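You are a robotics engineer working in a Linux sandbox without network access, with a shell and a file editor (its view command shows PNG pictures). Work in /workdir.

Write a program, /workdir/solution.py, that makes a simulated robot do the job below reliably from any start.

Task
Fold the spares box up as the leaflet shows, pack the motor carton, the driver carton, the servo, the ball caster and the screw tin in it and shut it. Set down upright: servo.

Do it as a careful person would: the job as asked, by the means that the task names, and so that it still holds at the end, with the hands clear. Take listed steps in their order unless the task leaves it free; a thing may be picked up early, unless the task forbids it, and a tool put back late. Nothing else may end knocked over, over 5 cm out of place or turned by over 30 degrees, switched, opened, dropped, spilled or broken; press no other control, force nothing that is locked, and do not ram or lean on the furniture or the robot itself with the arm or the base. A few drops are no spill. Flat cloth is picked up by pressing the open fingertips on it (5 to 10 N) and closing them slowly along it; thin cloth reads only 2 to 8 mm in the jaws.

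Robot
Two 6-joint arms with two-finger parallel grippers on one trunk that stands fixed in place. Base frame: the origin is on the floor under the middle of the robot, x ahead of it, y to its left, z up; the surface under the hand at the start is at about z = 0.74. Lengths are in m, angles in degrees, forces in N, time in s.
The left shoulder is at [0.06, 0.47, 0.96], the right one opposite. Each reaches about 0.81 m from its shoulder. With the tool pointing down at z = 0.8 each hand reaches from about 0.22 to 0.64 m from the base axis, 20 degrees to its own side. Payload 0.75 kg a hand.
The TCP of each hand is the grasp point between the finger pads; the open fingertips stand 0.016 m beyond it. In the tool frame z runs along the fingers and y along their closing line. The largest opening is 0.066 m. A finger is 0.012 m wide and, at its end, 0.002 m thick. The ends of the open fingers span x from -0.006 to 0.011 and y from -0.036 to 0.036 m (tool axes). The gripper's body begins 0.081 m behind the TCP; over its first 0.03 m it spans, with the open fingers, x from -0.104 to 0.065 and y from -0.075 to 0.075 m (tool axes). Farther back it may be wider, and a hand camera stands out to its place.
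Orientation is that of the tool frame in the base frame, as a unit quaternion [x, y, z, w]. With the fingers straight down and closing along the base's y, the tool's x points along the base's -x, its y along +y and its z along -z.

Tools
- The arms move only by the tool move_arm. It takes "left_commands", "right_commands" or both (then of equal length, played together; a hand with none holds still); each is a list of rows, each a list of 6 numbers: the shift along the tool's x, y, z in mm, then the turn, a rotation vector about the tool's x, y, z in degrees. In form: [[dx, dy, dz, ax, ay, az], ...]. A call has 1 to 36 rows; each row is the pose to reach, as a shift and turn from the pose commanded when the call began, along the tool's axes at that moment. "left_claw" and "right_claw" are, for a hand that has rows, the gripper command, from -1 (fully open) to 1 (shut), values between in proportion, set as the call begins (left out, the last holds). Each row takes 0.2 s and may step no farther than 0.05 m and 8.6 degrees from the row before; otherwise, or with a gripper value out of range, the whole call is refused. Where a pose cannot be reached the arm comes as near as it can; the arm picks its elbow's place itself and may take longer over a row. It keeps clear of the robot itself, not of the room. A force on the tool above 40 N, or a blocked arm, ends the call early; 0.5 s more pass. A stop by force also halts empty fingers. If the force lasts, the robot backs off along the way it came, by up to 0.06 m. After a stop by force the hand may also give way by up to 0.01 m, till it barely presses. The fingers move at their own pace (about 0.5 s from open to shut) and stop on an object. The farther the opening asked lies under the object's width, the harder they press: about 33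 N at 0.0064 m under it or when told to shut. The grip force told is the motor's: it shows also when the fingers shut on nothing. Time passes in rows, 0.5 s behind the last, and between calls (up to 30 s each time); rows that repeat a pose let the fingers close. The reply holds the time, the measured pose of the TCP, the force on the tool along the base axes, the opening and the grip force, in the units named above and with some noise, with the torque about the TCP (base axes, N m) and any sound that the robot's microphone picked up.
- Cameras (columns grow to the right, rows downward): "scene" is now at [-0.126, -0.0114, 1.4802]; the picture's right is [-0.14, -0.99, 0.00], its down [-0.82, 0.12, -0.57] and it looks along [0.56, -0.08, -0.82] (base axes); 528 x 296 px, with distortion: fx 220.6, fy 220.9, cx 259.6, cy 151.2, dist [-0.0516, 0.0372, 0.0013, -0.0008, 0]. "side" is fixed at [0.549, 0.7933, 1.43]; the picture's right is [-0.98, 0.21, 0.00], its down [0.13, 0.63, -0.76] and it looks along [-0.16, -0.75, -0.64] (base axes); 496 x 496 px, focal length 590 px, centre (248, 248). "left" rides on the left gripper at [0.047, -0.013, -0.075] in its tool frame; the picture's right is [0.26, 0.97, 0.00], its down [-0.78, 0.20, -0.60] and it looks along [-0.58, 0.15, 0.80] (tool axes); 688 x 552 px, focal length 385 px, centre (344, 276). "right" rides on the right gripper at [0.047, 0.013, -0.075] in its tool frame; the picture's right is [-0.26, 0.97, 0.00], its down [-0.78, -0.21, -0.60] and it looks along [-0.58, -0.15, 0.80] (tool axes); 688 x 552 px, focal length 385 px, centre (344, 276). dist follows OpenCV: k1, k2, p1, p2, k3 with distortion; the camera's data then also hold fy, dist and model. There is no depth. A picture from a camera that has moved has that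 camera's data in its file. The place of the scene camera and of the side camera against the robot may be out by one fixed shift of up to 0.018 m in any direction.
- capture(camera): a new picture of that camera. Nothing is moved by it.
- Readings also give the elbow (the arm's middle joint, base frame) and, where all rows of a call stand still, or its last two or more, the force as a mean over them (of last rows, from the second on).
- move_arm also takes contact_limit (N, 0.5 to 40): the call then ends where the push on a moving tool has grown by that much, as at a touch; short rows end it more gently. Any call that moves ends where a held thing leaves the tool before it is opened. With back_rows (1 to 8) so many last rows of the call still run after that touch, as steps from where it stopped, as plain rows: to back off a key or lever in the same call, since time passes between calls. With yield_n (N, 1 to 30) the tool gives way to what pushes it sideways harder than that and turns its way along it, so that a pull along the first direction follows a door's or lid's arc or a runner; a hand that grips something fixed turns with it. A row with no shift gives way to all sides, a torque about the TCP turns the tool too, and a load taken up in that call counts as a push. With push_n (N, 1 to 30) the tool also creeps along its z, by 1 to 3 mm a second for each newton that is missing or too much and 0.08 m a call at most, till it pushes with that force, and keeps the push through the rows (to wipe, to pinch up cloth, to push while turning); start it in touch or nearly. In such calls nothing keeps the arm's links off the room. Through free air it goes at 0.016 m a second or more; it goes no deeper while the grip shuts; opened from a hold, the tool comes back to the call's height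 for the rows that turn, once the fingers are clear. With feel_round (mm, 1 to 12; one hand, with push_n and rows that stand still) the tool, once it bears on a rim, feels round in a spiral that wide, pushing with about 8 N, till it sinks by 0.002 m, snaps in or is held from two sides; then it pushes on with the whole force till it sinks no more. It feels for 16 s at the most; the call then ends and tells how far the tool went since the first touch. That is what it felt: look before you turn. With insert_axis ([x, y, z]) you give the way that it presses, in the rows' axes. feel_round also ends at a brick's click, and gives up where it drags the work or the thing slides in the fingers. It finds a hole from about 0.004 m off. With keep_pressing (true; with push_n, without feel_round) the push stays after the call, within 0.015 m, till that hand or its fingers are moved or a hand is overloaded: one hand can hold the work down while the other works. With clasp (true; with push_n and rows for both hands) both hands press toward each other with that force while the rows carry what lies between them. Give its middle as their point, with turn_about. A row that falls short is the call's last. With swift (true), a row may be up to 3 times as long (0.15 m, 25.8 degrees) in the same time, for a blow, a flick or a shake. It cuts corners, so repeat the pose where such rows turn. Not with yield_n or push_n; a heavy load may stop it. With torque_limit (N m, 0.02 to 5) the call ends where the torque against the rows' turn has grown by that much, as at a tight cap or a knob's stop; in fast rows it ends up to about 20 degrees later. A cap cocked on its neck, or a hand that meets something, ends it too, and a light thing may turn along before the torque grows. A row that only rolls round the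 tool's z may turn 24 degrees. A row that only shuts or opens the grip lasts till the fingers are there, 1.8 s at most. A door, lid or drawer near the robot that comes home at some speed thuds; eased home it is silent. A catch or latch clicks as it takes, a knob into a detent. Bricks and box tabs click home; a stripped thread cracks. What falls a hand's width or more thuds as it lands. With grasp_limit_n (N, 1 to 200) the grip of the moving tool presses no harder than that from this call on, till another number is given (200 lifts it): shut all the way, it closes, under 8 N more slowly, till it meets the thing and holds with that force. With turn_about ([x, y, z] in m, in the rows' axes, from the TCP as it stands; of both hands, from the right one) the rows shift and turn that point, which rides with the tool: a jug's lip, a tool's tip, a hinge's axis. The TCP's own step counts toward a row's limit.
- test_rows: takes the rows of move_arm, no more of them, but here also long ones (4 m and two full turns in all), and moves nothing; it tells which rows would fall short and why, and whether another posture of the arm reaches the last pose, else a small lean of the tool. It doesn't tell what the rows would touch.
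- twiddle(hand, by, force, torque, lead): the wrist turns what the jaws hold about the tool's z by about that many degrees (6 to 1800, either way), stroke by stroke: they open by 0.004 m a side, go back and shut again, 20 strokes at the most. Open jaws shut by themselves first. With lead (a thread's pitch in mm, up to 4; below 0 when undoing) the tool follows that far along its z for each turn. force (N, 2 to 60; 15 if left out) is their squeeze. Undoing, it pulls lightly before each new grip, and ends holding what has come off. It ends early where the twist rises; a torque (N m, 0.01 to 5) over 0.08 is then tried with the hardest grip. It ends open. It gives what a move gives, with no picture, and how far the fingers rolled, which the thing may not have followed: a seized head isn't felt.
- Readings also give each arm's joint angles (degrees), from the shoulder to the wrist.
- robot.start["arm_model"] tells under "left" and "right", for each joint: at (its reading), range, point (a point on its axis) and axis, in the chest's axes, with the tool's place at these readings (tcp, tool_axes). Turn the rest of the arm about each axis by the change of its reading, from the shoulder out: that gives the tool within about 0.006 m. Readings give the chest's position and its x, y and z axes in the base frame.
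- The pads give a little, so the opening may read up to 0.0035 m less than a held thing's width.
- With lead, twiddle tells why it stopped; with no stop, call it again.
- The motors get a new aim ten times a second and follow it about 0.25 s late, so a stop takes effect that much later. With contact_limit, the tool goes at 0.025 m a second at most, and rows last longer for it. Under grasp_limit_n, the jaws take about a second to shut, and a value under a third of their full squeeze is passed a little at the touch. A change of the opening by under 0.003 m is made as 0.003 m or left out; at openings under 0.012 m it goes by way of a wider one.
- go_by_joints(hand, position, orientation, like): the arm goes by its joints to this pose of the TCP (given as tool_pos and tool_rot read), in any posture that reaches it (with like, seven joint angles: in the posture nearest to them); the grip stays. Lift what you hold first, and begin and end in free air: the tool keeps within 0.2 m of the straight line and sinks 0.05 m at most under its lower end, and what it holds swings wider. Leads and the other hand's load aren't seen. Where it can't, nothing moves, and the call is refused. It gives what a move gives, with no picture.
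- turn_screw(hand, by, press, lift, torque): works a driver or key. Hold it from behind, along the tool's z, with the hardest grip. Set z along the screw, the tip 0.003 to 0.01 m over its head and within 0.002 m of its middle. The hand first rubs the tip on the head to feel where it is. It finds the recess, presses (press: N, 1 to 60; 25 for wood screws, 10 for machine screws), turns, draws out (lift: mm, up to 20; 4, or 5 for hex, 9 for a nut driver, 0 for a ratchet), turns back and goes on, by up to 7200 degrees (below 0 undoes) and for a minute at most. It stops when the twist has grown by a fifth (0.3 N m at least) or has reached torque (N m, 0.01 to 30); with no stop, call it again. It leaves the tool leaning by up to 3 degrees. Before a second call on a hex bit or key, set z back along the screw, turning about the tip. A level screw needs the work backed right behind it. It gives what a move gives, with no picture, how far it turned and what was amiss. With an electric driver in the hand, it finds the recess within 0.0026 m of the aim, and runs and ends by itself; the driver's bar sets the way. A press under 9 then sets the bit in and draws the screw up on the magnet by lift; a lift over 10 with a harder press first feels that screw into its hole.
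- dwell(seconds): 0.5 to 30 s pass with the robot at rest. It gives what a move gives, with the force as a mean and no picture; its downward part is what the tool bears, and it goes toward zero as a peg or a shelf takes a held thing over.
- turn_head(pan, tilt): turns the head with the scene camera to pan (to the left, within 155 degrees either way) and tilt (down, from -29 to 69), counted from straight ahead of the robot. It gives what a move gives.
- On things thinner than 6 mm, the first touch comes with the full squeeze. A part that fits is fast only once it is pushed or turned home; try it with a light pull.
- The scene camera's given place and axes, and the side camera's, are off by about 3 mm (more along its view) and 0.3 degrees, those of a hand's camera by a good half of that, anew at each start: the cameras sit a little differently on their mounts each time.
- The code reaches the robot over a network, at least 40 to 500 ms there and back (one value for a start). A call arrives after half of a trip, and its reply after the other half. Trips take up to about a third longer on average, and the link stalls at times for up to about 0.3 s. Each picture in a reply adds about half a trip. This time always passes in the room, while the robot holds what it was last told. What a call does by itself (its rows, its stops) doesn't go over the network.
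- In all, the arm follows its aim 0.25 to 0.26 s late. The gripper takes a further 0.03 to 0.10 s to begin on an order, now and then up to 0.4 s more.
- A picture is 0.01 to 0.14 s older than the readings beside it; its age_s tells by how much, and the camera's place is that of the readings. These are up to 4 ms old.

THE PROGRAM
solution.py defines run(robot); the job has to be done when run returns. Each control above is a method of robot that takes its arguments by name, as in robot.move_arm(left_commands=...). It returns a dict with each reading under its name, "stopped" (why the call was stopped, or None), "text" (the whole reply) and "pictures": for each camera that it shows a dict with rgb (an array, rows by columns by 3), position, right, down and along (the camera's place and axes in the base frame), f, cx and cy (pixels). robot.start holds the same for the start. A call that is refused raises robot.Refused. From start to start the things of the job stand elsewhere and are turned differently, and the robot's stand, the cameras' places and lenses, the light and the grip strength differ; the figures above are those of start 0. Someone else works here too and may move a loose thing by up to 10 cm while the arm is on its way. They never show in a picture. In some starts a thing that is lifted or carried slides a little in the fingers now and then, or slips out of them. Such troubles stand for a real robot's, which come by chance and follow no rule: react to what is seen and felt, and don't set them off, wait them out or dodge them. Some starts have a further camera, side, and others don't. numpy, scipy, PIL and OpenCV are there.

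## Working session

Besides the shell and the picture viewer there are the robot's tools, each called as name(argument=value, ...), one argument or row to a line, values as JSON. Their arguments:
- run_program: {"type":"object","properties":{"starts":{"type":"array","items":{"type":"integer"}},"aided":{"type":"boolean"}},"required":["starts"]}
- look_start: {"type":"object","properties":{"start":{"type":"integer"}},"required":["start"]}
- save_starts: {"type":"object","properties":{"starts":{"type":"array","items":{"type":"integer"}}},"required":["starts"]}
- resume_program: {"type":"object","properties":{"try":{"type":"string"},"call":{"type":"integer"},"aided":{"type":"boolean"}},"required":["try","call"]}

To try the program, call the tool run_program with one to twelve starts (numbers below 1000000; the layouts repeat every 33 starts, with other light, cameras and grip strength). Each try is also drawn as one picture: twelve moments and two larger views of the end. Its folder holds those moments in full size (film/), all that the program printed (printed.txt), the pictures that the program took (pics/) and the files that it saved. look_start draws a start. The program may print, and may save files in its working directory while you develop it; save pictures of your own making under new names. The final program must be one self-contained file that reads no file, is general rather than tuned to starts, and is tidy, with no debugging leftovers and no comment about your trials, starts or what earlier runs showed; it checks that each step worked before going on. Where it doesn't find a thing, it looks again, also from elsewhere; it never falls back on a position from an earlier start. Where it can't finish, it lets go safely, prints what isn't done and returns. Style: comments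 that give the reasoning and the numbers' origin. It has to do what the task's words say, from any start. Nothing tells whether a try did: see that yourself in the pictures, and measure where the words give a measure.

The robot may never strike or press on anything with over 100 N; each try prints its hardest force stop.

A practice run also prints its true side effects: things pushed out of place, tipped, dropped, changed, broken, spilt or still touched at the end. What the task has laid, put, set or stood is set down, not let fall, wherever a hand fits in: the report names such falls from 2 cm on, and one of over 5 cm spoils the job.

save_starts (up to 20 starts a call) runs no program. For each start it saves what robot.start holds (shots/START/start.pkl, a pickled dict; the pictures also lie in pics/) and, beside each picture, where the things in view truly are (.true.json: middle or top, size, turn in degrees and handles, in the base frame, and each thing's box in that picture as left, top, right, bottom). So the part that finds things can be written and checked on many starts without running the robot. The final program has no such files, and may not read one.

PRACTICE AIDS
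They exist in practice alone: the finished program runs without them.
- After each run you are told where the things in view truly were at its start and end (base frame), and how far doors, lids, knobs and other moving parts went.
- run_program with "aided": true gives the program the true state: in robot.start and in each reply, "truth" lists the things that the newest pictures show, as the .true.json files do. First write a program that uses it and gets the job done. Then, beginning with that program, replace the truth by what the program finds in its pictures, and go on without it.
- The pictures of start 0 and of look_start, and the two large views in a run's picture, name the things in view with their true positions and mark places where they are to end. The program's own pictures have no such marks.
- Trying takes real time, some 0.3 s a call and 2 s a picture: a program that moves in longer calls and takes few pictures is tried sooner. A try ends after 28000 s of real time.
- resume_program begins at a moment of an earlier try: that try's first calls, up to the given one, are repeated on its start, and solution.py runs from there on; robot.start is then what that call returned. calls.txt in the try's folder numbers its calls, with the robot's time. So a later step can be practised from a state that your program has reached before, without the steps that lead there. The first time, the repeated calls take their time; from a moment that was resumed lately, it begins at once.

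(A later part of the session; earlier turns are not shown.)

```bash
cd /workdir; cat src/h_job.py
```

```text
# ---------------------------------------------------------------- the job

# Where the box lies for each step so that both arms can do it: x, y and turn, and how far its
# middle has to be from the table's near edge, for the table to bear what is pressed down.
PLACES = {("side", NEAR): (0.392, 0.16, 0, 0.135), ("side", FAR): (0.373, 0.17, 4, 0.1),
          ("ears", NEAR): (0.385, 0.17, -5, 0.1), ("ears", FAR): (0.352, 0.18, 4, 0.095),
          "front": (0.39, 0.08, 0, 0.105), "back": (0.38, 0.06, 0, 0.1), "flap": (0.38, 0.06, -6, 0.1),
          ("wing", NEAR): (0.38, 0.06, -20, 0.1), ("wing", FAR): (0.38, 0.06, 6, 0.1),
          "pack": (0.36, 0.0, 0, 0.075)}
FRONT_RANGES = {"front": (0, 94), "rim": (0, 98), "inner": (0, 110)}
SPRUNG = {"front": 40, "rim": 56, "inner": 48}      # a rolled front wall that was let go unlocked
TRAY = {"front": 90, "rim": 82, "inner": 97, **{n: 89 for s in (NEAR, FAR) for n in (("side", s), ("ear", s, FRONT))}}


class Job(Packer):
    """The steps in the leaflet's order, each looked at and repeated till it has worked."""

    def __init__(self, robot):
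        super().__init__(robot)
        self.firm = set()       # the creases that have been given their last, firm touch

    def place(self, step):
        x, y, yaw, inset = PLACES[step]
        return max(x, self.edge + inset), y, yaw

    def look(self, ranges={}, **how):
        if self.locked:
            self.angles.update(TRAY)
        super().look({n: r for n, r in ranges.items() if not (self.locked and n in TRAY)}, **how)

    def saw(self, *creases, **how):
        """Look at creases that were worked on, each given as (name, expected, lowest, highest)."""
        self.angles.update({c[0]: c[1] for c in creases})
        self.look({c[0]: c[2:] for c in creases}, **how)

    def swept(self, places):
        """How much the box would run into on its way through these poses."""
        things = ~self.plain & (GRID[..., 0] > self.edge + 0.015) | (self.ground > 0)
        shapes = [P for B in line(self.box, places, 0.02, 4 * DEG) for P in faces(B, self.angles)[::2]]
        return np.sum(things * grid_cover(shapes))

    def way_to(self, place):
        """Poses for dragging the blank. Under the fingertips it turns by only about 0.6 radians
        per metre that it slides, so it is led to and fro where the way is too short."""
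        x, y, yaw = place
        start, left = self.box[:2, 3], wrap(yaw * DEG - rotvec(self.box)[2])
        ways = []
        for aside, stroke, count in product((0, -0.025), (0, 0.04, 0.08, 0.12), (1, 2, 3)):
            stops = np.array([start, (min(start[0], x) + aside, start[1]),
                              *[(x + aside, y + stroke), (x + aside, y)] * count, (x, y)])
            run = np.cumsum(np.linalg.norm(np.diff(stops, axis=0), axis=1))
            way = [on_table(*p, yaw - a) for p, a in zip(stops[1:], left * (1 - run / (run[-1] + 1e-9)) / DEG)]
            ways.append((self.swept(way) + 5 * max(abs(left) - 0.6 * run[-1], 0) / DEG + 20 * run[-1], way))
        return min(ways, key=lambda w: w[0])[1]

    def bring(self, place, slack=1):
        """Slide the empty box to the place where the arms can do the next step."""
        for ease in (1, 1, 1.3, 1.6, 2, 2.5):
            off = inv(on_table(*place)) @ self.box
            if np.all(abs(np.r_[off[:2, 3], rotvec(off)[2]]) < max(slack, ease) * np.array([0.008, 0.012, 3.5 * DEG])):
                return
            if not self.haul(place):
                self.drag(self.way_to(place))
            self.saw()
        raise GiveUp("the box does not slide to the place of work")

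    # Each step below returns True if its aim is reached. If not, it does one piece of work
    # towards it and looks at the result.

    def clear_table(self):
        self.find_all(THINGS)
        # The caster goes first, to get a spot on the brown table, where it shows best.
        todo = sorted(filter(self.in_the_way, self.things), key=lambda n: n != "ball caster")
        if todo:
            self.map_table()
        for name in todo:
            if not self.inspect(name, self.things[name]) or not self.in_the_way(name) or self.park(name):
                break
        return not todo

    def raise_side(self, s):
        side, ear, place = ("side", s), ("ear", s, REAR), self.place(("side", s))
        angle, bent = self.angles[side], self.angles[ear]
        if side in self.firm and angle > 70:
            return True
        if angle > 35:
            self.bring(place, 4)
            self.crease_side(s, place)
            self.firm.add(side)
            self.saw((side, 78, angle - 8, 96), (ear, bent, 0, 44), far=s == FAR)
        elif bent < 12 and angle < 12:
            self.bring(place)
            self.pinch((115.5 * s, 73.5), V, 52.7, -s * V)
            self.saw((ear, 20, 0, 36), far=s == FAR)
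        else:
            self.bring(place, 2)
            self.saw((side, self.tip_side(s), angle - 4, 84), (ear, bent, 0, 44), far=s == FAR)

    def tuck_ears(self, s):
        todo = [e for e in (REAR, FRONT) if ("ear", s, e) not in self.firm]
        if not todo:
            return True
        self.bring(self.place(("ears", s)))
        along = lean(20, -42) if s == NEAR else lean(0, -40)
        closing = turn(along, 30 * DEG * (s == NEAR)) @ np.cross(Z, along)
        self.pin("right", (72, -162) if s == NEAR else (-55, -158), along, closing, force=8)
        worked = []
        for e in todo:
            # A turned ear hardly shows, so only the jaws can tell that it has come along.
            ear = "ear", s, e
            if self.crease_ear(s, e):
                self.firm.add(ear)
            worked.append((ear, 80, 66, 96) if ear in self.firm else (ear, 35, 0, 96))
            self.angles[ear] = worked[-1][1]
        self.away("right")
        self.saw(*worked, (("side", s), 78, 60, 96))

    def fold_front(self):
        if self.locked:
            return True
        if self.angles["front"] < 9:
            self.bring(self.place(("ears", NEAR)))
            self.set_crease(FRONT, ("ear", NEAR, REAR), 60)
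            return self.saw(("front", 19, 0, 44))
        self.bring(self.place("front"))
        if self.angles["front"] < 80:
            self.hold_side(self.place("front"))
            self.roll_front()
            self.angles.update(SPRUNG)
            squeezed = self.squeeze_front()
        else:
            squeezed = self.take_front("right", -20, 10)
        if squeezed:
            self.lock_tabs()
        self.leave_front()
        self.grip("left", 0.024)
        self.look(FRONT_RANGES)

    def raise_back(self):
        if self.angles["back"] + 0.75 * self.angles["lid"] > 29:
            return True
        self.bring(self.place("back"), 3)
        self.set_back(self.place("back"))
        self.angles.update({("ear", s, REAR): 84 for s in (NEAR, FAR)})
        self.saw(("back", 37, 0, 64), ("lid", 0, -8, 24))

    def slide(self, place):
        """Slide the tray by its front wall; the right hand keeps hold of it."""
        self.away("left")
        self.take_front("right")
        self.carry("right", place)

    def let_go(self):
        self.grip("right", 0.03)
        self.away("right")

    def fold_wing(self, s):
        if self.angles["wing", s] > 76:
            return True
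        self.slide(self.place(("wing", s)))
        held = self.crease_wing(s)
        self.let_go()
        self.saw((("wing", s), 87, 64 * held, 112))

    def fold_flap(self):
        if self.angles["flap"] > 40:
            return True
        self.slide(self.place("flap"))
        self.crease_flap()
        self.let_go()
        self.saw(("back", self.angles["back"], 10, 64))

    def pack(self):
        gap, turned = apart(self.box, on_table(*self.place("pack")))
        if not self.packed and (gap > 0.015 or turned > 6 * DEG):
            self.slide(self.place("pack"))
            self.let_go()
            return self.saw()
        self.map_table()
        self.check_box(250)     # the shadows of what is packed look brown, too
        inside = self.view_of(apply(self.box, [0, 0, 0.01]), 0.27)
        todo = [name for name in THINGS if name not in self.packed or self.look_inside(name, inside) is None]
        missing = self.find_all(todo)
        # What the jaws had till its place may just be hard to see there, unless it shows outside.
        self.packed -= set(todo) - set(missing)
        if self.packed == set(THINGS):
            self.saw()
            return True
        # What has slipped into the box is taken again and set down properly, before anything lands on it.
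        for name in set(missing) - self.packed:
            T = self.look_inside(name, inside)
            if T is not None:
                self.things[name] = T
                if not self.stow(name):
                    self.packed.add(name)
                return False
        for name in todo:
            if name not in missing and (not self.inspect(name, self.things[name]) or self.stow(name)):
                return False

    def close(self):
        # Without its flap tucked in, the lid springs back to some 50 degrees at either crease.
        nearly = self.angles["back"] + self.angles["lid"] > 150
        if nearly and "lid" in self.firm and self.angles["back"] + self.angles["lid"] > 168:
            return True
        if nearly:
            self.come("right", self.on_lid(90), OPEN)
        else:
            self.angles["flap"] = 62
            self.slide(self.place("pack"))
            self.lift_lid()
            self.lower_lid()
            self.tuck_flap()
        self.firm.discard("lid")
        self.angles.update(back=90, lid=90, flap=90)
        if self.press_home():
            self.firm.add("lid")
        if not nearly:
            self.follow({"left": [shifted(self.arms["left"].now, self.box[:3, :3] @ (0, 0.02, 0.02))]})
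        self.away("right")
        self.saw(("back", 90, 30, 94), ("lid", 90, 0, 94))

    def steps(self):
        """What is to be done, the step that does it, and the creases that it works on."""
        for s, name in ((NEAR, "near"), (FAR, "far")):
            yield f"raise the {name} side wall", partial(self.raise_side, s), {("side", s): (0, 96), ("ear", s, REAR): (0, 44)}
        for s, name in ((FAR, "far"), (NEAR, "near")):
            yield f"turn the {name} ears in", partial(self.tuck_ears, s), {("ear", s, e): (0, 96) for e in (FRONT, REAR)}
        yield "roll the front wall over and lock it", self.fold_front, FRONT_RANGES
        yield "crease the back wall", self.raise_back, {"back": (0, 64), "lid": (-8, 24)}
        for s, name in ((NEAR, "near"), (FAR, "far")):
            yield f"crease the lid's {name} wing", partial(self.fold_wing, s), {("wing", s): (0, 112)}
        yield "crease the lid's flap", self.fold_flap, {"back": (0, 64), "lid": (-8, 24)}
        yield "pack the five things", self.pack, {}
        yield "shut the lid", self.close, {"back": (30, 94), "lid": (0, 94)}

    def withdraw(self):
        """Let go, without dropping a load from a height, and take both hands away."""
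        arm = self.arms["right"]
        if self.load and arm.width > THINGS[self.load].width - 0.005:
            self.put_down()
        self.load = None
        for hand in HANDS:
            self.grip(hand, min(self.arms[hand].width + 0.02, OPEN), grasp_limit_n=200)
        for hand in HANDS:
            self.away(hand)

    def insist(self, step, doubts={}, tries=8):
        """Repeat a step till it has worked. After a mishap, let go and look again first."""
        upset = False
        for _ in range(tries):
            try:
                if upset:
                    self.withdraw()
                    self.look(doubts, close=False)
                    self.look(doubts)
                    upset = False
                if step():
                    return
            except Upset as mishap:
                print("beginning the step anew:", mishap)
                self.note("UPSET %s" % mishap)
                upset = True
        raise GiveUp("the step keeps going wrong")

    def do(self, step, doubts):
        if step not in (self.pack, self.close):
            self.insist(self.clear_table, tries=14)
        self.insist(step, doubts, 20 if step == self.pack else 8)


def run(robot):
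    job = Job(robot)
    todo = list(job.steps())
    try:
        job.calibrate()
        while todo:
            job.do(*todo[0][1:])
            todo.pop(0)
    except (GiveUp, Upset, robot.Refused) as reason:
        print(f"Giving up: {reason}. Not done:", "; ".join(step[0] for step in todo))
    try:
        job.withdraw()
    except (Upset, robot.Refused) as reason:
        print("The hands could not be taken clear:", reason)
```

```bash
cd /workdir; cat src/f_fold.py
```

```text
# ---------------------------------------------------------------- folding

def lean(du=0.0, dv=0.0):
    """Direction of the fingers when the hand leans over towards +u and +v (degrees)."""
    return -unit([np.tan(du * DEG), np.tan(dv * DEG), 1])


def about(T, point, axis, angle):
    R = turn(unit(axis), angle * DEG)
    return pose(R, point - R @ point) @ T


def rest(bent):
    """Angle to which a crease springs back after it was bent that far (measured on this card)."""
    return 0.55 * bent - 4


def fingertip(side, width):
    """End of one finger's pad in the tool frame."""
    return TIP + (0, side * width / 2, 0)


class Folder(Watcher):
    """The steps that turn the blank into a box. self.box is its pose, self.angles its creases."""

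    def at(self, p, along, closing, tip=TIP):
        """Tool pose that puts `tip` on the point p (mm); all directions in the box frame."""
        R = self.box[:3, :3] @ tool_axes(along, closing)
        return pose(R, apply(self.box, np.divide(p, 1000)) - R @ tip)

    def where(self, hand, tip=TIP):
        return apply(inv(self.box) @ self.arms[hand].now, tip) * 1000

    def spot(self, panel, point, angle=None):
        """A point of the flat blank where it is now, or with that panel folded to `angle`."""
        angles = self.angles if angle is None else {**self.angles, panel: angle}
        return apply(fold(angles)[panel], point)

    def come(self, hand, T, width, way=UP, check=True):
        """Cross over above everything, see that the box is still there, and come straight to T."""
        self.rise(hand)
        self.travel(hand, self.above(T, way, 0.04))
        if check:
            self.check_box()
        self.follow({hand: [T]}, claws={hand: width}, free=True, grasp_limit_n=200)
        if check:
            self.check_box()

    def pin(self, hand, point, along, closing, force=10, width=0):
        """Hold the card down on the table with the shut fingers."""
        self.come(hand, self.at([*point, 14], along, closing), width)
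        self.follow({hand: [self.at([*point, 6], along, closing)]}, push={hand: -UP * force})

    def drag(self, places):
        """Press the open fingertips on the flat blank's middle and lead it through these poses."""
        hand, arm = "left", self.arms["left"]
        out = apply(self.box, [0, 0.035, 0]) - arm.shoulder
        out = self.box[:3, :3].T @ unit(out * (1, 1, 0))
        for back in (0, 15, 30, 45):
            T = self.at([0, 35 if self.angles['side', FAR] < 45 else 15, CARD], np.tan(back * DEG) * out - Z, np.cross(Z, out))
            poses = [B @ inv(self.box) @ T for B in places]
            if all(self.reaches(hand, shifted(P, UP * 0.04)) for P in [T, *poses]):
                break
        self.come(hand, shifted(T, UP * 0.01), OPEN)
        self.follow({hand: [T]}, step=0.004, push={hand: -UP * 7})
        self.follow({hand: poses}, step=0.015, push={hand: -UP * 7}, hold=2, onward=True)
        short = (poses[-1] - arm.now)[:3, 3] * (1, 1, 0)        # the table's friction holds it back
        self.follow({hand: [shifted(poses[-1], np.clip(short, -0.015, 0.015))]}, onward=True, push={hand: -UP * 7})
        self.box = places[-1]

    def pinch(self, crease, out, length, closing, roll=44):
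        """Bend a short panel up from flat: one finger holds its parent down, the other
        presses on its edge, and the hand rolls about the first."""
        hand = "left"
        arm, side = self.arms[hand], np.sign(closing @ out)
        width = min(OPEN, (length + 13) / 1000)
        slant = 2.8 / (length + 10)     # the outer finger reaches down beside the card
        inside = np.r_[crease, CARD] - 8 * out
        T = self.at(inside, -Z - slant * out, closing, fingertip(-side, width))
        self.come(hand, shifted(T, UP * 0.011), width)
        self.settle(hand, shifted(T, UP * 0.007))
        self.follow({hand: [T]}, step=0.004, push={hand: -UP * 4})
        self.note("down %s %s" % (self.where(hand, fingertip(-side, width)).round(1), self.where(hand, fingertip(side, width)).round(1)))
        self.grip(hand, 0, rows=6, grasp_limit_n=5)
        self.note("shut %s %s" % (self.where(hand, fingertip(-side, arm.width)).round(1), self.where(hand, fingertip(side, arm.width)).round(1)))
        self.follow({hand: [T]}, step=0.004, push={hand: -UP * 14})
        self.grip(hand, 0, grasp_limit_n=8)
        pivot, axis = apply(arm.now, fingertip(-side, arm.width)), self.box[:3, :3] @ np.cross(out, Z)
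        turns = [about(arm.now, pivot, axis, a) for a in np.r_[np.arange(1, 8), np.linspace(8, roll, 8)]]
        self.follow({hand: turns}, step=0.004, push={hand: -UP * 14})
        self.note("pinched", hand)
        self.follow({hand: [shifted(arm.now, UP * 0.004)]}, hold=0)
        self.follow({hand: [shifted(arm.now, UP * 0.008)]}, claws={hand: OPEN}, grasp_limit_n=200)
        self.rise(hand)

    def roll(self, hand, crease, axis, angles, step=0.004, **extra):
        """Turn the hand, from its last aim, about a crease that lies on the table."""
        T, point = self.arms[hand].goal, apply(self.box, np.r_[crease, CARD / 2] / 1000)
        return self.follow({hand: [about(T, point, self.box[:3, :3] @ axis, a) for a in angles]},
                           step=step, onward=True, **extra)

    def tip_side(self, s):
        """Take the raised rear ear by its edges and tip the side wall up with it."""
        hand = "left"
        arm, start = self.arms[hand], self.angles["side", s]
        middle = self.spot(("ear", s, REAR), [115.5 * s, 98.5, CARD / 2])
        T = self.at([*middle[:2], 4.5], -Z, U)
        self.come(hand, shifted(T, UP * 0.011), 0.058)
        self.settle(hand, T)
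        # A wall that is already partly up may stand up between the closing jaws. They stop
        # short of clamping it, which would swing the whole blank round by the ear's angle.
        self.grip(hand, 0.013, rows=4)
        self.note("ear grip", hand)
        start, roll = (start, 54) if arm.width > 0.025 else (70, 40)
        self.roll(hand, (91.5 * s, 0), -s * V, np.linspace(0, roll, 10)[1:], push={hand: -UP * 3})
        self.take(self.robot.dwell(seconds=20 if start > 10 else 1))
        self.note("tipped", hand)
        # It is led back to where it rests; all the way if the wall has got between the jaws.
        back = min(0.45 * (start + roll) + 3, roll) if arm.width > 0.02 else roll
        self.roll(hand, (91.5 * s, 0), s * V, np.linspace(0, back, 5)[1:], step=0.008)
        self.grip(hand, 0.056)
        self.follow({hand: [shifted(arm.now, -arm.now[:3, 2] * 0.06)]})
        return rest(start + roll)

    def crease_side(self, s, place, roll=47):
        """Close the jaws on the side wall, which stands it up, and lay it over far beyond that."""
        hand = "left"
        edge = self.spot(("side", s), [137.5 * s, 0, 0])[0]
        middle = s * max(91.5, abs(edge) + 7 - 33)
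        T = self.at([middle, 0, CARD], -Z, U)
        self.come(hand, shifted(T, UP * 0.011), OPEN)
        self.follow({hand: [T]}, step=0.004, push={hand: -UP * 3})
        self.grip(hand, 0, rows=5)
        self.note("clamped", hand)
        self.carry(hand, place)
        self.roll(hand, (middle, 0), -s * V, np.linspace(0, roll, 10)[1:], push={hand: -UP * 5})
        self.note("over", hand)
        self.take(self.robot.dwell(seconds=30))
        self.note("held", hand)
        self.roll(hand, (middle, 0), s * V, np.linspace(0, roll + 3, 8)[1:], step=0.008)
        self.grip(hand, 0.04)
        self.rise(hand)

    def haul(self, place):
        """Take a standing side wall between the pads, which squares the box to them, and slide it."""
        goal = on_table(*place)
        for hand, s, du in product(HANDS, (FAR, NEAR), (0, 30, 55)):
            wall = fold({("side", s): max(self.angles["side", s], 78)})["side", s]
            side = self.arms[hand].side
            T = self.at(apply(wall, [112 * s, 20 * side, CARD / 2]),
                        -s * wall[:3, 0] - np.tan(du * DEG) * side * V, side * -s * wall[:3, 2])
            if self.angles["side", s] > 65 and all(self.reaches(hand, B @ inv(self.box) @ shifted(T, UP * z))
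                                                   for B in (self.box, goal) for z in (0, 0.06)):
                self.come(hand, T, 0.05)
                self.grip(hand, 0, rows=4)
                self.carry(hand, place)
                self.grip(hand, 0.024)
                return True
        return False

    def hold_ear(self, s, e, side, angle):
        """Tool pose with that ear between the pads; the wrist has the ear's whole turn before it."""
        frame = fold({("side", s): side, ("ear", s, e): angle})["ear", s, e]
        return self.at(apply(frame, [117.5 * s, 111.5 * e, CARD / 2]), -s * frame[:3, 0], -e * frame[:3, 2])

    def crease_ear(self, s, e, to=142):
        """Clamp the ear of a standing side wall and turn it in with the wrist, well past its place."""
        hand, side, start = "left", max(self.angles["side", s], 78), self.angles["ear", s, e]
        self.come(hand, self.hold_ear(s, e, side, start), 0.05, check=False)
        self.grip(hand, 0, rows=4)
        self.note("ear clamp", hand)
        if self.arms[hand].width < 0.001:
            self.rise(hand)
            return False
        self.follow({hand: [self.hold_ear(s, e, np.interp(a, [start, start + 40], [side, 87]), a)
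                            for a in np.linspace(start, to, 22)]}, step=0.008)
        held = self.arms[hand].width > 0.001
        self.take(self.robot.dwell(seconds=20))
        self.note("ear over", hand)
        self.follow({hand: [self.hold_ear(s, e, np.interp(a, [80, to], [side, 87]), a)
                            for a in np.linspace(to, 80, 9)]}, step=0.01)
        self.grip(hand, 0.024)
        self.rise(hand)
        return held

    def set_crease(self, e, ear, roll):
        """Hold the box by an ear and tip it over its front or rear edge: the table bends that crease."""
        hand, side = "left", ("side", ear[1])
        self.come(hand, self.hold_ear(*ear[1:], self.angles[side], self.angles[ear]), 0.04)
        self.grip(hand, 0)
        self.follow({hand: [self.hold_ear(*ear[1:], 88, 90)]}, step=0.005)
        self.roll(hand, (0, 76.5 * e), -e * U, np.linspace(0, roll, 12)[1:], step=0.015)
        self.take(self.robot.dwell(seconds=20))
        self.note("tipped", hand)
        self.roll(hand, (0, 76.5 * e), e * U, np.linspace(0, roll, 12)[1:], step=0.02)
        self.grip(hand, 0.024)
        self.rise(hand)

    def hold_side(self, place):
        """Take the near side wall and keep it upright, and the box down at its place."""
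        wall = fold({("side", NEAR): 88.5})["side", NEAR]

        def hold(out=0):
            return self.at(apply(wall, [-106, 28, CARD / 2 - out]), wall[:3, 0] - 0.5 * V, wall[:3, 2])

        self.come("left", hold(4), 0.036)
        self.grip("left", 0)
        self.box = on_table(*place)
        self.follow({"left": [hold()]}, step=0.01)
        self.settle("left", hold())
        self.follow({"left": [hold()]}, push={"left": -UP * 7})

    def roll_front(self):
        """The upper finger turns the inner wall over while the lower one backs the front wall."""
        hand = "right"
        start = [self.angles[n] for n in ("front", "rim", "inner")]

        def upper(angles, tilt, width, reach=35, back=0):
            edge = apply(fold(dict(zip(("front", "rim", "inner"), angles)))["inner"], [-20, -171.7, 0])
            slope = max(110 - tilt, sum(angles))
            reach = np.interp(sum(angles), [50, 90], [28, reach])
            tip = edge + (43.2 - reach) * np.array([0, np.cos(slope * DEG), -np.sin(slope * DEG)]) - back * V
            return self.at(tip, lean(0, -tilt), V, fingertip(1, width))

        def ahead(*stages):
            """A wall that has sprung back from an earlier try is past the first stages."""
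            return [upper(*stage) for stage in stages if sum(stage[0]) > sum(start) + 4]

        if sum(start) < 66:
            self.come(hand, upper(start, 38, 0, back=14), 0, check=False)
            self.follow({hand: [upper(start, 38, 0), *ahead(((35, 7, 6), 38, 0)), upper((50, 11, 9), 38, 0)]}, step=0.008)
            self.note("third", hand)
            self.follow({hand: [upper((50, 11, 9), 38, 0.044)]}, onward=True, hold=2, relax=False)
            self.follow({hand: ahead(((58, 15, 12), 38, 0.044), ((65, 20, 15), 38, 0.044))},
                        step=0.008, onward=True, claws={hand: 0.044})
        else:
            self.come(hand, upper(start, 38, 0.044, back=14), 0.044, check=False)
            self.follow({hand: [upper(start, 38, 0.044)]}, step=0.008)
        self.note("half", hand)
        push = self.press(hand, ahead(*[(a, t, 0.044) for a, t in (
            ((71, 24, 19), 40), ((77, 28, 23), 42), ((81, 33, 27), 44), ((84, 37, 30), 44), ((86, 42, 36), 34),
            ((87, 48, 42), 25), ((88, 52, 46), 21), ((88, 56, 50), 19))]), self.box[:3, :3] @ (0, 2, -1))
        push = self.press(hand, [upper(a, t, 0.034, r) for a, t, r in (
            ((88, 60, 54), 16, 28), ((88, 66, 60), 16, 30), ((88, 72, 66), 16, 32))], push, claws={hand: 0.034})
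        self.press(hand, [upper((88, 72, 66), t, 0.034, 32) for t in (8, 0)], push)

    def squeeze_front(self):
        """Reach down past the inner wall's edge, where the lever is longest, and shut the jaws."""
        hand, arm = "right", self.arms["right"]
        for pull in (0, 6, 12):
            self.press(hand, [self.at([-20, -63, z], -Z, V) for z in (18, 12, 7, 5)], (0, 0, -3), claws={hand: 0.033})
            self.note("narrow", hand)
            self.follow({hand: [self.at([-20, -73, 5], -Z, V)] * 3}, claws={hand: 0}, onward=True, hold=3, firm=False,
                        push={hand: self.box[:3, :3] @ (0, -pull, -3)})
            self.note("squeezed", hand)
            if arm.width < 0.0115:      # three layers of card
                return True
        return False

    def lock_tabs(self):
        """The squeezed wall has its tabs over the slots. Rolling the hand inwards shears it: the
        inner pad takes the inner half down, and the tabs click in at about 10 degrees."""
        hand, arm = "right", self.arms["right"]
        # The arm is nearly stretched, so the wrist stays where it is and the box slides instead.
        poses = [self.at([-20, -73 - WRIST * 1000 * a * DEG, 10], lean(0, a), V) for a in range(0, 17, 4)]
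        if self.where(hand)[2] < 7:     # on the floor, the inner finger could not sink
            self.grip(hand, 0.013)
            self.follow({hand: poses[:1]})
            self.grip(hand, 0)
        self.grip("left", 0.024)
        self.away("left")
        for _ in range(3):
            self.grip(hand, 0, grasp_limit_n=200)
            self.follow({hand: poses}, step=0.008, push={hand: -UP * 4}, firm=False, onward=True, hold=2)
            self.note("slid", hand)
            self.grip(hand, 0, grasp_limit_n=5)
            self.follow({hand: poses[::-1]}, step=0.015, push={hand: -UP * 2}, firm=False, onward=True)
            if self.locked:
                break

    def leave_front(self):
        """A wall that springs open between the pads would be lifted along, so they open wide."""
        self.follow({"right": [self.arms["right"].now]}, claws={"right": OPEN}, grasp_limit_n=200, hold=4)
        self.away("right")

    @property
    def locked(self):
        """Each of the front wall's two tabs clicks as it goes into its slot."""
        return self.clicks >= 2

    def take_front(self, hand, u=0, height=22):
        """Clamp the standing front wall from above. True if it is as thin as it should be."""
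        self.come(hand, self.at([u, -73, height], -Z, V), 0.03)
        self.grip(hand, 0)
        return 0.006 < self.arms[hand].width < 0.0115

    def carry(self, hand, place):
        """Slide the box, which that hand holds, to a place (x, y, turn) and keep it down there."""
        goal = pose(turn(UP, place[2] * DEG), (*place[:2], TABLE))
        T = goal @ inv(self.box) @ self.arms[hand].goal
        self.follow({hand: [T]}, step=0.02)
        self.settle(hand, T)
        self.box = goal

    def set_back(self, place, roll=88):
        """Tip the tray over its rear edge, so that the table bends the back wall up."""
        hand = "left"
        self.take_front(hand)
        self.carry(hand, place)
        self.roll(hand, (0, 76.5), -U, np.linspace(0, roll, 16)[1:], step=0.02)
        self.take(self.robot.dwell(seconds=20))
        self.note("tipped", hand)
        self.roll(hand, (0, 76.5), U, np.linspace(0, roll, 16)[1:], step=0.025)
        self.grip(hand, 0.04)
        self.rise(hand)

    def hold_wing(self, s, angle, skew=25, back=0.0):
        frame = fold({**self.angles, ("wing", s): angle})["wing", s]
        along = -frame[:3, :3] @ (np.cos(skew * DEG) * V + np.sin(skew * DEG) * s * U)
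        return self.at(apply(frame, [114 * s, 230, CARD / 2]) - back * along, along, s * frame[:3, 2])

    def crease_wing(self, s, to=150):
        """Clamp the wing from the lid's free end and turn it in with the wrist."""
        hand, start = "left", max(self.angles["wing", s], 15 * s)
        T = self.hold_wing(s, start)
        self.come(hand, T, 0.056, way=-T[:3, 2], check=False)
        self.grip(hand, 0)
        self.note("wing clamp", hand)
        self.follow({hand: [self.hold_wing(s, a) for a in np.linspace(start, to, 24)]}, step=0.008)
        self.note("wing over", hand)
        held = self.arms[hand].width > 0.001
        self.take(self.robot.dwell(seconds=20))
        self.follow({hand: [self.hold_wing(s, a) for a in np.linspace(to, 88, 10)]}, step=0.01)
        self.grip(hand, 0.024)
        self.follow({hand: [self.hold_wing(s, 88, back=70)]})
        return held

    def hold_flap(self, back, angle, off=0.0):
        frame = fold({"back": back, "flap": angle})["flap"]
        return self.at(apply(frame, [0, 285 + off, CARD / 2]), -frame[:3, 1], -frame[:3, 2])

    def crease_flap(self, to=106):
        """Clamp the flap from its free edge and turn it over the lid."""
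        hand, back = "left", self.angles["back"] + 0.75 * self.angles["lid"]
        T = self.hold_flap(back, 10)
        self.come(hand, T, 0.056, way=-T[:3, 2], check=False)
        self.grip(hand, 0)
        self.note("flap clamp", hand)
        if self.arms[hand].width < 0.001:
            raise Upset("the flap is not between the fingers")
        self.follow({hand: [self.hold_flap(back, a) for a in np.linspace(10, to, 24)]}, step=0.02)
        self.note("flap over", hand)
        # Folded over the lid, the flap hardly shows against it; the jaws tell that it has come along.
        self.angles["flap"] = 62 if self.arms[hand].width > 0.001 else 20
        self.take(self.robot.dwell(seconds=20))
        self.follow({hand: [self.hold_flap(back, a) for a in np.linspace(to, 62, 8)]}, step=0.02)
        self.grip(hand, 0.024)
        self.follow({hand: [self.hold_flap(back, 62, 60)]})

    def behind_lid(self, back, lid, off=0.0):
        """The shut fingers against the lid; close to its hinge if that is already creased."""
        frame = fold({"back": back, "lid": lid})["lid"]
        pitch = np.interp(back + lid, [35, 100], [5, 35]) * DEG
        reach = np.interp(lid, [15, 40], [np.interp(back + lid, [50, 100], [232, 205]), 138])
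        return self.at(apply(frame, [0, reach, -off]), [0, -np.cos(pitch), -np.sin(pitch)], -Z)

    def span(self, point, lid, way, width):
        """One fingertip on a point, and the other on the lid, that `way` along it from there."""
        frame = fold({"back": 90, "lid": lid})["lid"]
        _, v, z = apply(inv(frame), point)
        closing = way * unit(point - apply(frame, [0, v + way * np.sqrt((1000 * width) ** 2 - z ** 2), 0]))
        return self.at(point, np.cross(closing, U), closing, fingertip(way, width))

    def over_hinge(self, lid, off=0.0):
        return self.span(np.array([0, 78.5 + off, 36]), lid, 1, 0.06)

    def over_flap(self, lid, flap):
        return self.span(apply(fold({"back": 90, "lid": lid, "flap": flap})["flap"], [0, 286, 0]), lid, -1, 0.047)

    def before_front(self, off=0.0, height=24):
        return self.at([0, -78.5 - off, height], lean(0, -45), -U)

    def lift_lid(self):
        """With the right hand holding the front wall, the left one pushes the back wall upright."""
        back, lid = self.angles["back"], self.angles["lid"]
        T = self.behind_lid(back, lid, 12)
        self.rise("left")
        self.travel("left", shifted(T, UP * 0.05 - T[:3, 2] * 0.1))
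        self.follow({"left": [shifted(T, -T[:3, 2] * 0.07), T]}, claws={"left": 0}, free=True)
        self.follow({"left": [self.behind_lid(b, np.interp(b, [back, back + 25], [lid, max(lid, 12)]))
                              for b in np.linspace(back, 90, 10)]}, step=0.015)
        self.note("up", "left")

    def lower_lid(self):
        """The left hand, astride the hinge, bends the lid over while the right one stops the box."""
        self.grip("right", 0.024)
        self.follow({"right": [shifted(self.arms["right"].now, UP * 0.05)]}, hold=0)
        self.follow({"right": [self.before_front(45, 75), self.before_front(25)]}, claws={"right": 0.06})
        self.follow({"right": [self.before_front(4)]}, step=0.006)
        self.settle("right", self.before_front(3))
        self.note("stop", "right")
        T, start = self.arms["left"].goal, np.clip(self.angles["lid"], 20, 50)
        self.follow({"left": [shifted(T, T[:3, 1] * 0.03)]}, claws={"left": 0.06}, step=0.01)
        self.follow({"left": [self.over_hinge(a, np.interp(a, [15, 50], [12, 0])) for a in np.linspace(start, 54, 8)]},
                    step=0.006, onward=True)
        self.press("left", [self.over_hinge(a) for a in (58, 60)], self.box[:3, :3] @ (0, -1, -2), most=10)
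        self.note("lid 60", "left")

    def tuck_flap(self):
        """The right hand, astride the lid's front edge, bends the flap in and leads it down."""
        hand, T = "right", self.over_flap(66, 62)
        self.follow({hand: [self.before_front(45, 60), self.at([0, -125, 140], -Z, V), shifted(T, UP * 0.055)]},
                    claws={hand: 0.047})
        self.follow({hand: [T]}, step=0.008)
        self.note("taken", hand)
        self.cap("side")
        self.follow({"left": [self.at([0, 78.5, 36], lean(0, 60), V, fingertip(1, 0.06))]}, step=0.01)
        self.note("backing", "left")
        push = (0, 0, -2)
        # The flap's edge passes the rim at 75 degrees. If it lands on it, it is bent in further.
        for flap in (114, 124):
            push = self.press(hand, [self.over_flap(68, flap - a) for a in (34, 18, 6, 0)], push)
            self.cap("side")
            poses = [self.over_flap(a, flap) for a in (71, 74, 77, 79, 79)]
            self.press(hand, poses, push)
            self.cap("side")
            self.note("entered", hand)
            if apply(self.arms[hand].now, TIP)[2] - apply(poses[-1], TIP)[2] < 0.004:
                break
        # The front finger has to come above the rim before the jaws open, or it would drag the box.
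        self.follow({hand: [self.at([0, -22, 68], lean(0, 3), V, fingertip(1, 0.047))]}, step=0.008, onward=True)

    def on_lid(self, height):
        return self.at([0, -22, height], lean(0, -5), V, fingertip(1, OPEN))

    def press_home(self):
        """Press the lid down with one finger. True if that gets down to the height of the walls."""
        hand = "right"
        self.press(hand, [self.on_lid(z) for z in (68, 57, 50, 47, 47)], (0, 0, -3), most=14, claws={hand: OPEN})
        self.note("home", hand)
        height = self.where(hand, fingertip(1, OPEN))[2]
        self.follow({hand: [self.on_lid(90)]}, step=0.012)
        return height < 54
```

```bash
cd /workdir; cat src/g_items.py
```

```text
# ---------------------------------------------------------------- the things to pack

def block(length, width, low, high):
    return np.array(list(product((-length / 2, length / 2), (-width / 2, width / 2), (low, high)))) / 1000


def drum(length, width, low, high):
    return np.array([(length / 2 * np.cos(a), width / 2 * np.sin(a), z)
                     for a in np.arange(0, 360, 20) * DEG for z in (low, high)]) / 1000


# Colour, whether the part that is gripped is round, its width (m), the convex parts (long side
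# along x), a white patch on top (x, height, diameter) and the place in the box (mm). The places
# leave room for the fingers between the columns and for the lid's flap in front; the rear ones
# come first, since the hand leans forward.
Thing = namedtuple("Thing", "colour round width parts patch slot")
THINGS = {
    "screw tin": Thing("red", True, 0.042, [drum(42, 42, 0, 20)], (0, 20, 23), (-46, 40)),
    "ball caster": Thing("metal", True, 0.025, [drum(46, 27, 0, 2), drum(25, 25, 0, 18)], None, (6, 42)),
    "motor carton": Thing("green", False, 0.030, [block(70, 30, 0, 30)], None, (52, 10)),
    "driver carton": Thing("blue", False, 0.042, [block(55, 42, 0, 18)], None, (-46, -18)),
    "servo": Thing("black", False, 0.020, [block(40, 20, 0, 27), block(54, 20, 18, 21)], (10.5, 31, 20), (6, -18)),
}
GRIP = 20               # N: enough against sliding, and gentle with the cartons


def marks(c, colour, pale):
    """+1 where the picture has that colour, -1 where it has the ground's, 0 where it cannot tell.

    The ground is the brown table, or `pale`: the grey bench or the box's floor.
    """
    # Tints against a neutral grey; the table has -0.25 and -0.47.
    green, blue, light = np.log(c[..., 1] / c[..., 0]) - 0.25, np.log(c[..., 2] / c[..., 0]) - 0.47, c[..., 1]
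    kinds = {"green": np.minimum((green - 0.15) / 0.15, (green - blue - 0.03) / 0.06),
             "blue": np.minimum((blue - 0.25) / 0.15, (blue - green - 0.08) / 0.08),
             "red": (-green - 0.45) / 0.12}
    coloured = np.max(list(kinds.values()), 0) > 0
    grey = ~coloured & (blue > -0.27) & (light > 0.5)
    # Metal, and the servo's shiny top, are told from pale ground by their brightness against it.
    known = np.float32(grey & pale) + 1e-4
    around = np.where(grey & pale, light, cv2.blur(light * known, (41, 41)) / cv2.blur(known, (41, 41)))
    level = np.log(light / (cv2.medianBlur(np.uint8(np.clip(around * 60, 1, 255)), 61) / 60))
    kinds["metal"] = np.where(grey & ~(pale & (level > -0.19) & (level < 0.13)), 1, -1)
    sheen = np.minimum((1.05 - light) / 0.2, np.where(pale, (-0.45 - level) / 0.15, 1))
    kinds["black"] = np.maximum((0.4 - light) / 0.1, np.minimum(sheen, (blue + 0.32) / 0.08))
    kinds["white"] = np.minimum((light - 0.8) / 0.3, (blue + 0.37) / 0.1)
    mark = np.clip(kinds[colour], -1, 1)
    mark[coloured & (mark < 0 if colour in ("green", "blue", "red") else True) | (light < 0.03)] = 0
    return np.float32(mark)


def locate(view, name, near, reach, seam, cell=0.001, allowed=None):
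    """Slide the thing's outline over the picture, within reach of a pose: best score (to 1) and pose."""
    thing, middle, m = THINGS[name], np.r_[near[:2, 3], TABLE], int(0.085 / cell)
    s = np.arange(-m - int(reach / cell), m + int(reach / cell) + 1) * cell
    P = middle + np.stack(np.meshgrid(s, s, [0], indexing="ij"), -1)[:, :, 0]
    pale = (P[..., 1] < seam + 0.004) | (near[2, 3] > TABLE + 0.001)
    seen, white = (marks(view.colours(view.project(P)), c, pale) for c in (thing.colour, "white"))
    P = P[m:-m, m:-m]
    barred = 0 if allowed is None else ~lookup(allowed, P.reshape(-1, 3)).reshape(P.shape[:2])

    def shadow(T, parts):
        shape = np.zeros((2 * m + 1, 2 * m + 1), np.float32)
        for part in parts:
            Q = (cast(apply(T, part), view.camera[:3, 3]) - middle)[:, 1::-1] / cell + m
            cv2.fillConvexPoly(shape, cv2.convexHull(np.round(Q * 8).astype(np.int32)), 1, shift=3)
        return shape

    found = []
    for a in range(0, {"red": 1, "black": 360}.get(thing.colour, 180), 3 if cell < 0.002 else 10):
        T = pose(turn(UP, a * DEG), middle)
        shape, score = shadow(T, thing.parts), -1.0 * barred
        ring = cv2.dilate(shape, np.ones((2 * int(0.0095 / cell) + 1,) * 2)) - shape
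        if thing.patch:
            x, z, size = thing.patch
            patch, core = (shadow(T, [drum(d, d, z, z) + (x / 1000, 0, 0)]) for d in (size + 2500 * cell, size - 3000 * cell))
            shape *= 1 - patch
            score = score + (cv2.matchTemplate(white, core / core.sum(), cv2.TM_CCORR) - 1) / 5
        score = score + cv2.matchTemplate(seen, shape / shape.sum() - ring / ring.sum(), cv2.TM_CCORR) / 2
        at = np.unravel_index(score.argmax(), score.shape)
        found.append((score[at], pose(T[:3, :3], P[at])))
    return max(found, key=lambda f: f[0])


def footprint(name, T, margin=0.0):
    size = np.ptp(np.vstack(THINGS[name].parts), axis=0) / 2 + margin
    if THINGS[name].round:
        return apply(T, drum(2000 * size[0], 2000 * size[0], 0, 0)[::2])
    return apply(T, np.array([(-1, -1), (0, -1), (1, -1), (1, 1), (0, 1), (-1, 1)]) @ np.diag(size)[:2])


def tall(name):
    return np.vstack(THINGS[name].parts)[:, 2].max()


def hold(name, width, back, flip, aside):
    """Tool pose with the jaws along y round the thing, the hand leaning `back` along x and `aside`."""
    R = turn(U, aside * DEG) @ tool_axes([np.sin(back * DEG), 0, -np.cos(back * DEG)], flip * V)
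    low = 0.007 + 0.004 * np.sin(back * DEG) + (width / 2 + 0.01) * abs(np.sin(aside * DEG))
    middle = np.array([0, 0, max(0.6 * tall(name), low + 0.004)])       # the pads cross the thing about there
    return pose(R, middle + R[:, 2] * (middle[2] - low) / -R[2, 2] - R @ TIP)


# The thing's pose once it is in the jaws, the tool's pose against it, its width between the pads,
# the opening that goes round it, and the hand's lean.
Grasp = namedtuple("Grasp", "cost start tool width opening lean")


class Packer(Folder):
    """Finds the loose things and moves them with the right hand. self.things holds their poses."""

    def __init__(self, robot):
        super().__init__(robot)
        self.things, self.packed = {}, set()

    def map_table(self):
        for hand in HANDS:
            self.away(hand)
        self.survey(self.view("scene"))

    def without_box(self, view):
        """Black the box out: its shaded walls and bright floor would pass for servo or caster."""
        view.rgb[cv2.dilate(view.cover(faces(self.box, self.angles)), np.ones((3, 3))) > 0] = 0.01
        return view

    def vacant(self, name):
        """The cells where that thing could stand: within reach, and not taken by anything else."""
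        taken = faces(self.box, self.angles) + [footprint(n, T, 0.012) for n, T in self.things.items() if n != name]
        near = np.linalg.norm(GRID - self.arms["right"].shoulder, axis=2) < 0.92
        return near & (self.ground == 0) & (GRID[..., 0] > 0.24) & (GRID[..., 0] < 0.76) \
            & (GRID[..., 1] > self.seam - 0.2) & (grid_cover(taken) == 0)

    def view_of(self, target, distance):
        """The right hand's picture of a point, or None if it cannot get there."""
        T = self.viewpoint("right", target, distance)
        if T is not None:
            self.away("left")
            self.rise("right")
            self.travel("right", T)
            return self.view("right")

    def inspect(self, name, near):
        """Measure a thing from close by; False if it is not there."""
        view = self.view_of(near[:3, 3] + UP * 0.01, 0.22)
        score, T = locate(self.without_box(view), name, near, 0.04, self.seam, allowed=self.vacant(name)) if view else (0, None)
        self.note("inspect %s %.2f" % (name, score))
        self.things.pop(name, None)
        # Where the thing is not, the score stays under 0.33, or 0.45 for the caster among the leads.
        if score > (0.52 if name == "ball caster" else 0.4):
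            self.things[name] = T
        return name in self.things

    def find(self, name, view):
        """Find a thing in a wide view. There it is some ten pixels across, which is enough to
        confirm its place; a new place is only believed after a close look."""
        was, allowed = self.things.get(name), self.vacant(name)
        if was is not None and name not in self.packed:
            score, T = locate(view, name, was, 0.012, self.seam, 0.003, allowed)
            if score > 0.24 and apart(T, was)[0] < 0.009 or self.inspect(name, was):
                return True
        for _ in range(3):
            score, T = locate(view, name, on_table(0.48, -0.12, 0), 0.3, self.seam, 0.003, allowed)
            self.note("find %s %.2f" % (name, score))
            if score < 0.2:
                break
            if self.inspect(name, T):
                return True
            allowed &= np.linalg.norm(GRID - T[:3, 3], axis=2) > 0.04
        return False

    def wide_views(self):
        self.away("right")
        yield self.without_box(self.view("scene"))
        for x, y in ((0.58, -0.14), (0.38, -0.12), (0.55, 0.06), (0.5, -0.3)):
            view = self.view_of(np.array([x, y, TABLE]), 0.36)
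            if view:
                yield self.without_box(view)

    def find_all(self, names):
        """Look with the head, then with the right hand from high above. Returns what is missing."""
        # Any grey spot looks a little like the caster, so it is sought where no other thing is.
        names = sorted(names, key=lambda n: n == "ball caster")
        missing = [name for name, views in zip(names, tee(self.wide_views(), len(names)))
                   if not any(self.find(name, view) for view in views)]
        self.away("right")
        return missing

    def look_inside(self, name, view):
        """The thing's pose on the box's floor, or None."""
        P = apply(inv(self.box), GRID)
        others = [footprint(n, self.slot(n), 0.004) for n in self.packed - {name}]
        floor = (abs(P[..., 0]) < 0.08) & (abs(P[..., 1]) < 0.064) & (grid_cover(others) == 0)
        near, reach, least = (self.slot(name), 0.015, 0.25) if name in self.packed else (self.slot(), 0.08, 0.35)
        score, T = locate(view, name, near, reach, self.seam, allowed=floor)
        self.note("in box %s %.2f %s %s" % (name, score, name in self.packed, ((inv(self.slot(name)) @ T)[:2, 3] * 1000).round()))
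        return shifted(T, UP * CARD / 1000) if score > least else None

    def put_down(self):
        arm = self.arms["right"]
        self.follow({"right": [shifted(arm.now, UP * (TABLE + 0.008 - apply(arm.now, TIP)[2]))]}, contact_limit=15)

    def clutter(self, but):
        """Heights of all that the fingers have to keep clear of when they take that thing."""
        heights = 0.02 * (~self.plain & (GRID[..., 1] < self.seam - 0.02))
        heights[grid_cover([footprint(but, self.things[but], 0.03)]) > 0] = 0
        inside = self.things[but][2, 3] > TABLE + 0.001
        # The margin beside the leaflet is for fast moves; a thing may stand within it.
        heights = np.maximum.reduce([heights, cv2.erode(self.ground, np.ones((1, 7))), self.box_heights(1 if inside else 4)])
        for name, T in self.things.items():
            if name != but:
                heights = np.maximum(heights, grid_cover([footprint(name, T, 0.006)]) * (tall(name) + 0.006))
        return heights

    def handy(self, T):
        return (hand_points(T)[-len(HULL):, 2].min() > TABLE + 0.015
                and all(self.reaches("right", shifted(T, UP * z)) for z in (0, 0.06)))

    def grasps(self, name, square):
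        """Ways to take the thing: `square` across its middle, or else in any way that will hold."""
        thing, heights, found = THINGS[name], self.clutter(name), []
        length = np.ptp(np.vstack(thing.parts)[:, 0])
        askew = [(0, 0)] if square or thing.round else list(product(range(-45, 46, 15), (0, 0.014)))
        out = unit((self.things[name][:3, 3] - self.arms["right"].shoulder) * (1, 1, 0))
        for spin, (skew, off) in product(range(0, 360, 30 if thing.round else 180 if square else 90), askew):
            endwise = bool(spin % 180) and not thing.round
            width, side = (length, thing.width) if endwise else (thing.width, length)
            slope = abs(np.tan(skew * DEG))
            least = (width + 0.01) / np.cos(skew * DEG) + 0.012 * slope       # the pads are 0.012 m wide
            facing = self.things[name] @ pose(turn(UP, spin * DEG))
            jaws = facing @ pose(turn(UP, skew * DEG), -off * U)
            # A pad that meets a corner would flip the thing away.
            if least > OPEN + 0.003 or off + slope * width / 2 > side / 2 - 0.008 or jaws[:3, 0] @ out < -0.3:
                continue
            # The closing jaws turn the thing square to them; a round one is taken to face the hand.
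            start = jaws @ pose(turn(UP, -90 * DEG * endwise), off * U)
            for back, flip, aside in product(range(0, 57, 8), (1, -1), (0,) if square else (0, -8, 8, -15, 15)):
                G = hold(name, width, back, flip, aside)
                upper = max(apply(G, fingertip(k, width))[2] for k in (-1, 1))
                # Where room is short, the jaws are opened no more than need be.
                for opening in np.minimum([least + 0.008, least], OPEN):
                    short = max(0, -self.room(jaws @ G, heights, opening))
                    if not short:
                        break
                if upper < tall(name) - 0.005 and short < 0.012 and self.handy(jaws @ G):
                    cost = (0.3 * back + 1.5 * abs(skew) + 3 * abs(aside) + 20 * endwise + 1000 * off
                            + 4000 * short + 8 * (opening == least))
                    found.append(Grasp(cost, start, inv(start) @ jaws @ G, width, opening, back))
        return found

    def route(self, name, start, goal, G):
        """Poses of the thing on a low way to the goal, so that it would not fall far; or None."""
        arm, heights = self.arms["right"], self.heights()
        short = wrap(rotvec(inv(start) @ goal)[2])
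        for via, spin in product((None, (0.46, -0.17), (0.52, -0.26)), (short, short - 2 * np.pi * np.sign(short))):
            stops = np.array([start[:2, 3], via or start[:2, 3], goal[:2, 3]])
            run = np.r_[0, np.cumsum(np.linalg.norm(np.diff(stops, axis=0), axis=1) + 1e-6)]
            way = [pose(turn(UP, s * spin) @ start[:3, :3], [*(np.interp(s * run[-1], run, c) for c in stops.T), TABLE])
                   for s in np.linspace(0, 1, 2 + int(max(run[-1] / 0.025, abs(spin) / (7 * DEG))))]
            lift = np.array([lookup(heights, footprint(name, T)).max() for T in way])
            if lift[2:-1].max(initial=0) > 0.07:
                continue
            lift = np.minimum(np.maximum.reduce([lift, np.r_[lift[1:], 0], np.r_[0, lift[:-1]]]), 0.048) + 0.01
            way = [shifted(T, UP * z) for T, z in zip(way, lift)]
            joints = np.array([arm.posture(T @ G) for T in way])
            if (abs(np.diff(joints, axis=0)).max() < 30 * DEG and min(self.room(T @ G, heights, 0.04) for T in way) > 0
                    and all(self.reaches("right", T @ G) for T in way)):
                return [start, *way, goal]

    def plan(self, name, grasps, goals, heights=None):
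        """The best grasp and way to one of the goals (cost, pose)."""
        options = sorted(product(grasps, goals),
                         key=lambda o: o[0].cost + o[1][0] + 3 * abs(rotvec(inv(o[0].start) @ o[1][1])[2]))
        fitting = ((grasp, goal) for grasp, (_, goal) in options[:1500]
                   if (heights is None or self.room(goal @ grasp.tool, heights, grasp.width + 0.012) > 0)
                   and self.handy(goal @ grasp.tool))
        for grasp, goal in islice(fitting, 40):
            way = self.route(name, grasp.start, goal, grasp.tool)
            if way:
                return grasp, way

    def shift(self, name, grasp, way):
        """Take the thing and carry it along the way."""
        hand, arm, G = "right", self.arms["right"], grasp.tool
        T = grasp.start @ G
        self.rise(hand)
        self.travel(hand, self.above(T, least=0.06))
        self.follow({hand: [shifted(T, UP * 0.035)]}, claws={hand: grasp.opening}, free=True, grasp_limit_n=200)
        score, seen = locate(self.view(hand, grasp.opening), name, self.things[name], 0.02, self.seam)
        self.note("before %s %.2f %.1f" % (name, score, 1000 * apart(seen, self.things[name])[0]))
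        if score < 0.2 or score > 0.65 and apart(seen, self.things[name])[0] > 0.008:
            raise Upset(f"the {name} has been moved")
        self.follow({hand: [T]}, step=0.01)
        if not self.settle(hand, T, 0.002, 2) and apply(arm.now, TIP)[2] > apply(T, TIP)[2] + 0.008:
            raise Upset(f"the fingers do not get down beside the {name}")
        self.grip(hand, 0, rows=6, grasp_limit_n=GRIP)
        self.note("got", hand)
        if not grasp.width - 0.005 < arm.width < grasp.opening - 0.004:
            raise Upset(f"the {name} is not between the fingers")
        self.load, held = name, min(arm.width, grasp.width)
        self.follow({hand: [W @ G for W in way[1:-1]]}, step=0.025, hold=0, relax=False)
        self.note("over", hand)
        if arm.width < held - 0.012:
            raise Upset(f"the {name} has slipped")
        self.follow({hand: [shifted(way[-1] @ G, UP * 0.012)]}, step=0.015, hold=0, relax=False, onward=True)
        self.follow({hand: [way[-1] @ G]}, step=0.004, onward=True)
        self.settle(hand, way[-1] @ G, 0.003, 1)
        self.note("put", hand)
        self.load, self.things[name] = None, way[-1]
        self.grip(hand, max(arm.width, grasp.width) + 0.009, grasp_limit_n=200)
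        self.rise(hand)

    def at_work(self, P, margin=0.0):
        """Which points lie where the blank and the hands that fold it will sweep the table."""
        return (P[..., 0] < max(0.535, self.edge + 0.28) + margin) & (P[..., 1] > -0.112 - margin)

    def in_the_way(self, name):
        return self.at_work(footprint(name, self.things[name])).any()

    def free_spots(self, name):
        """Bare places aside from the work, as (cost, pose)."""
        x, y, _ = np.moveaxis(GRID, 2, 0)
        own = (grid_cover([footprint(name, self.things[name], 0.025)]) > 0) & (y > self.seam)
        others = grid_cover([footprint(n, T) for n, T in self.things.items() if n != name])
        free = (self.plain | own) & (self.heights(0) == 0) & (others == 0)
        clear = cv2.distanceTransform(np.uint8(free), cv2.DIST_L2, 5) * CELL
        clear[self.at_work(GRID, 0.016)] = 0
        dx, dy, _ = np.moveaxis(GRID - self.arms["right"].shoulder, 2, 0)
        out, bearing = np.hypot(dx, dy), np.arctan2(dy, dx) / DEG
        # Best is a short way, to where the arm is not stretched, on the brown table.
        base = (40 * np.linalg.norm(GRID - self.things[name][:3, 3], axis=2) + 150 * np.clip(out - 0.58, 0, 1)
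                + (y < self.seam + 0.02) * (32 if name == "ball caster" else 8))
        base[(y > -0.03) | (out > 0.7) | (out < 0.33)] = np.inf
        spots = []
        for yaw in range(-22, 90, 22):
            space = cv2.erode(clear, grid_cover([footprint(name, on_table(*GRID[12, 12, :2], yaw))])[:25, :25])
            # A hand that leans far back can hardly turn the thing from facing the shoulder.
            cost = base + 1500 * np.clip(0.024 - space, 0, 1) + abs(yaw - bearing) * (0.1 + 0.6 * (out > 0.58))
            cost[space < 0.006] = np.inf
            for _ in range(15):
                at = np.unravel_index(cost.argmin(), cost.shape)
                if np.isfinite(cost[at]):
                    spots.append((cost[at], on_table(x[at], y[at], yaw)))
                cost[np.hypot(x - x[at], y - y[at]) < 0.03] = np.inf
        return spots

    def park(self, name):
        """Put the thing on a free spot. If no square grasp is in reach, a slanting one will do."""
        spots = self.free_spots(name)
        for square in (True, False):
            plan = self.plan(name, self.grasps(name, square), spots, self.clutter(name))
            if plan:
                self.shift(name, *plan)
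                return True
        return False

    def slot(self, name=None):
        """That thing's place in the box, or else the middle of the box's floor."""
        return self.box @ pose(turn(UP, 90 * DEG), np.r_[THINGS[name].slot if name else (0, 0), CARD] / 1000)

    def stow(self, name):
        """Put the thing in its place in the box, or at least more handily; False if it cannot be moved."""
        # The hand leans over the front wall, which leaves less room at the front places.
        most = min(25 + 0.35 * (THINGS[name].slot[1] + 18), 40)
        plan = self.plan(name, [g for g in self.grasps(name, True) if g.lean <= most], [(0, self.slot(name))])
        if not plan:
            return self.park(name)
        self.shift(name, *plan)
        self.packed.add(name)
        return True
```

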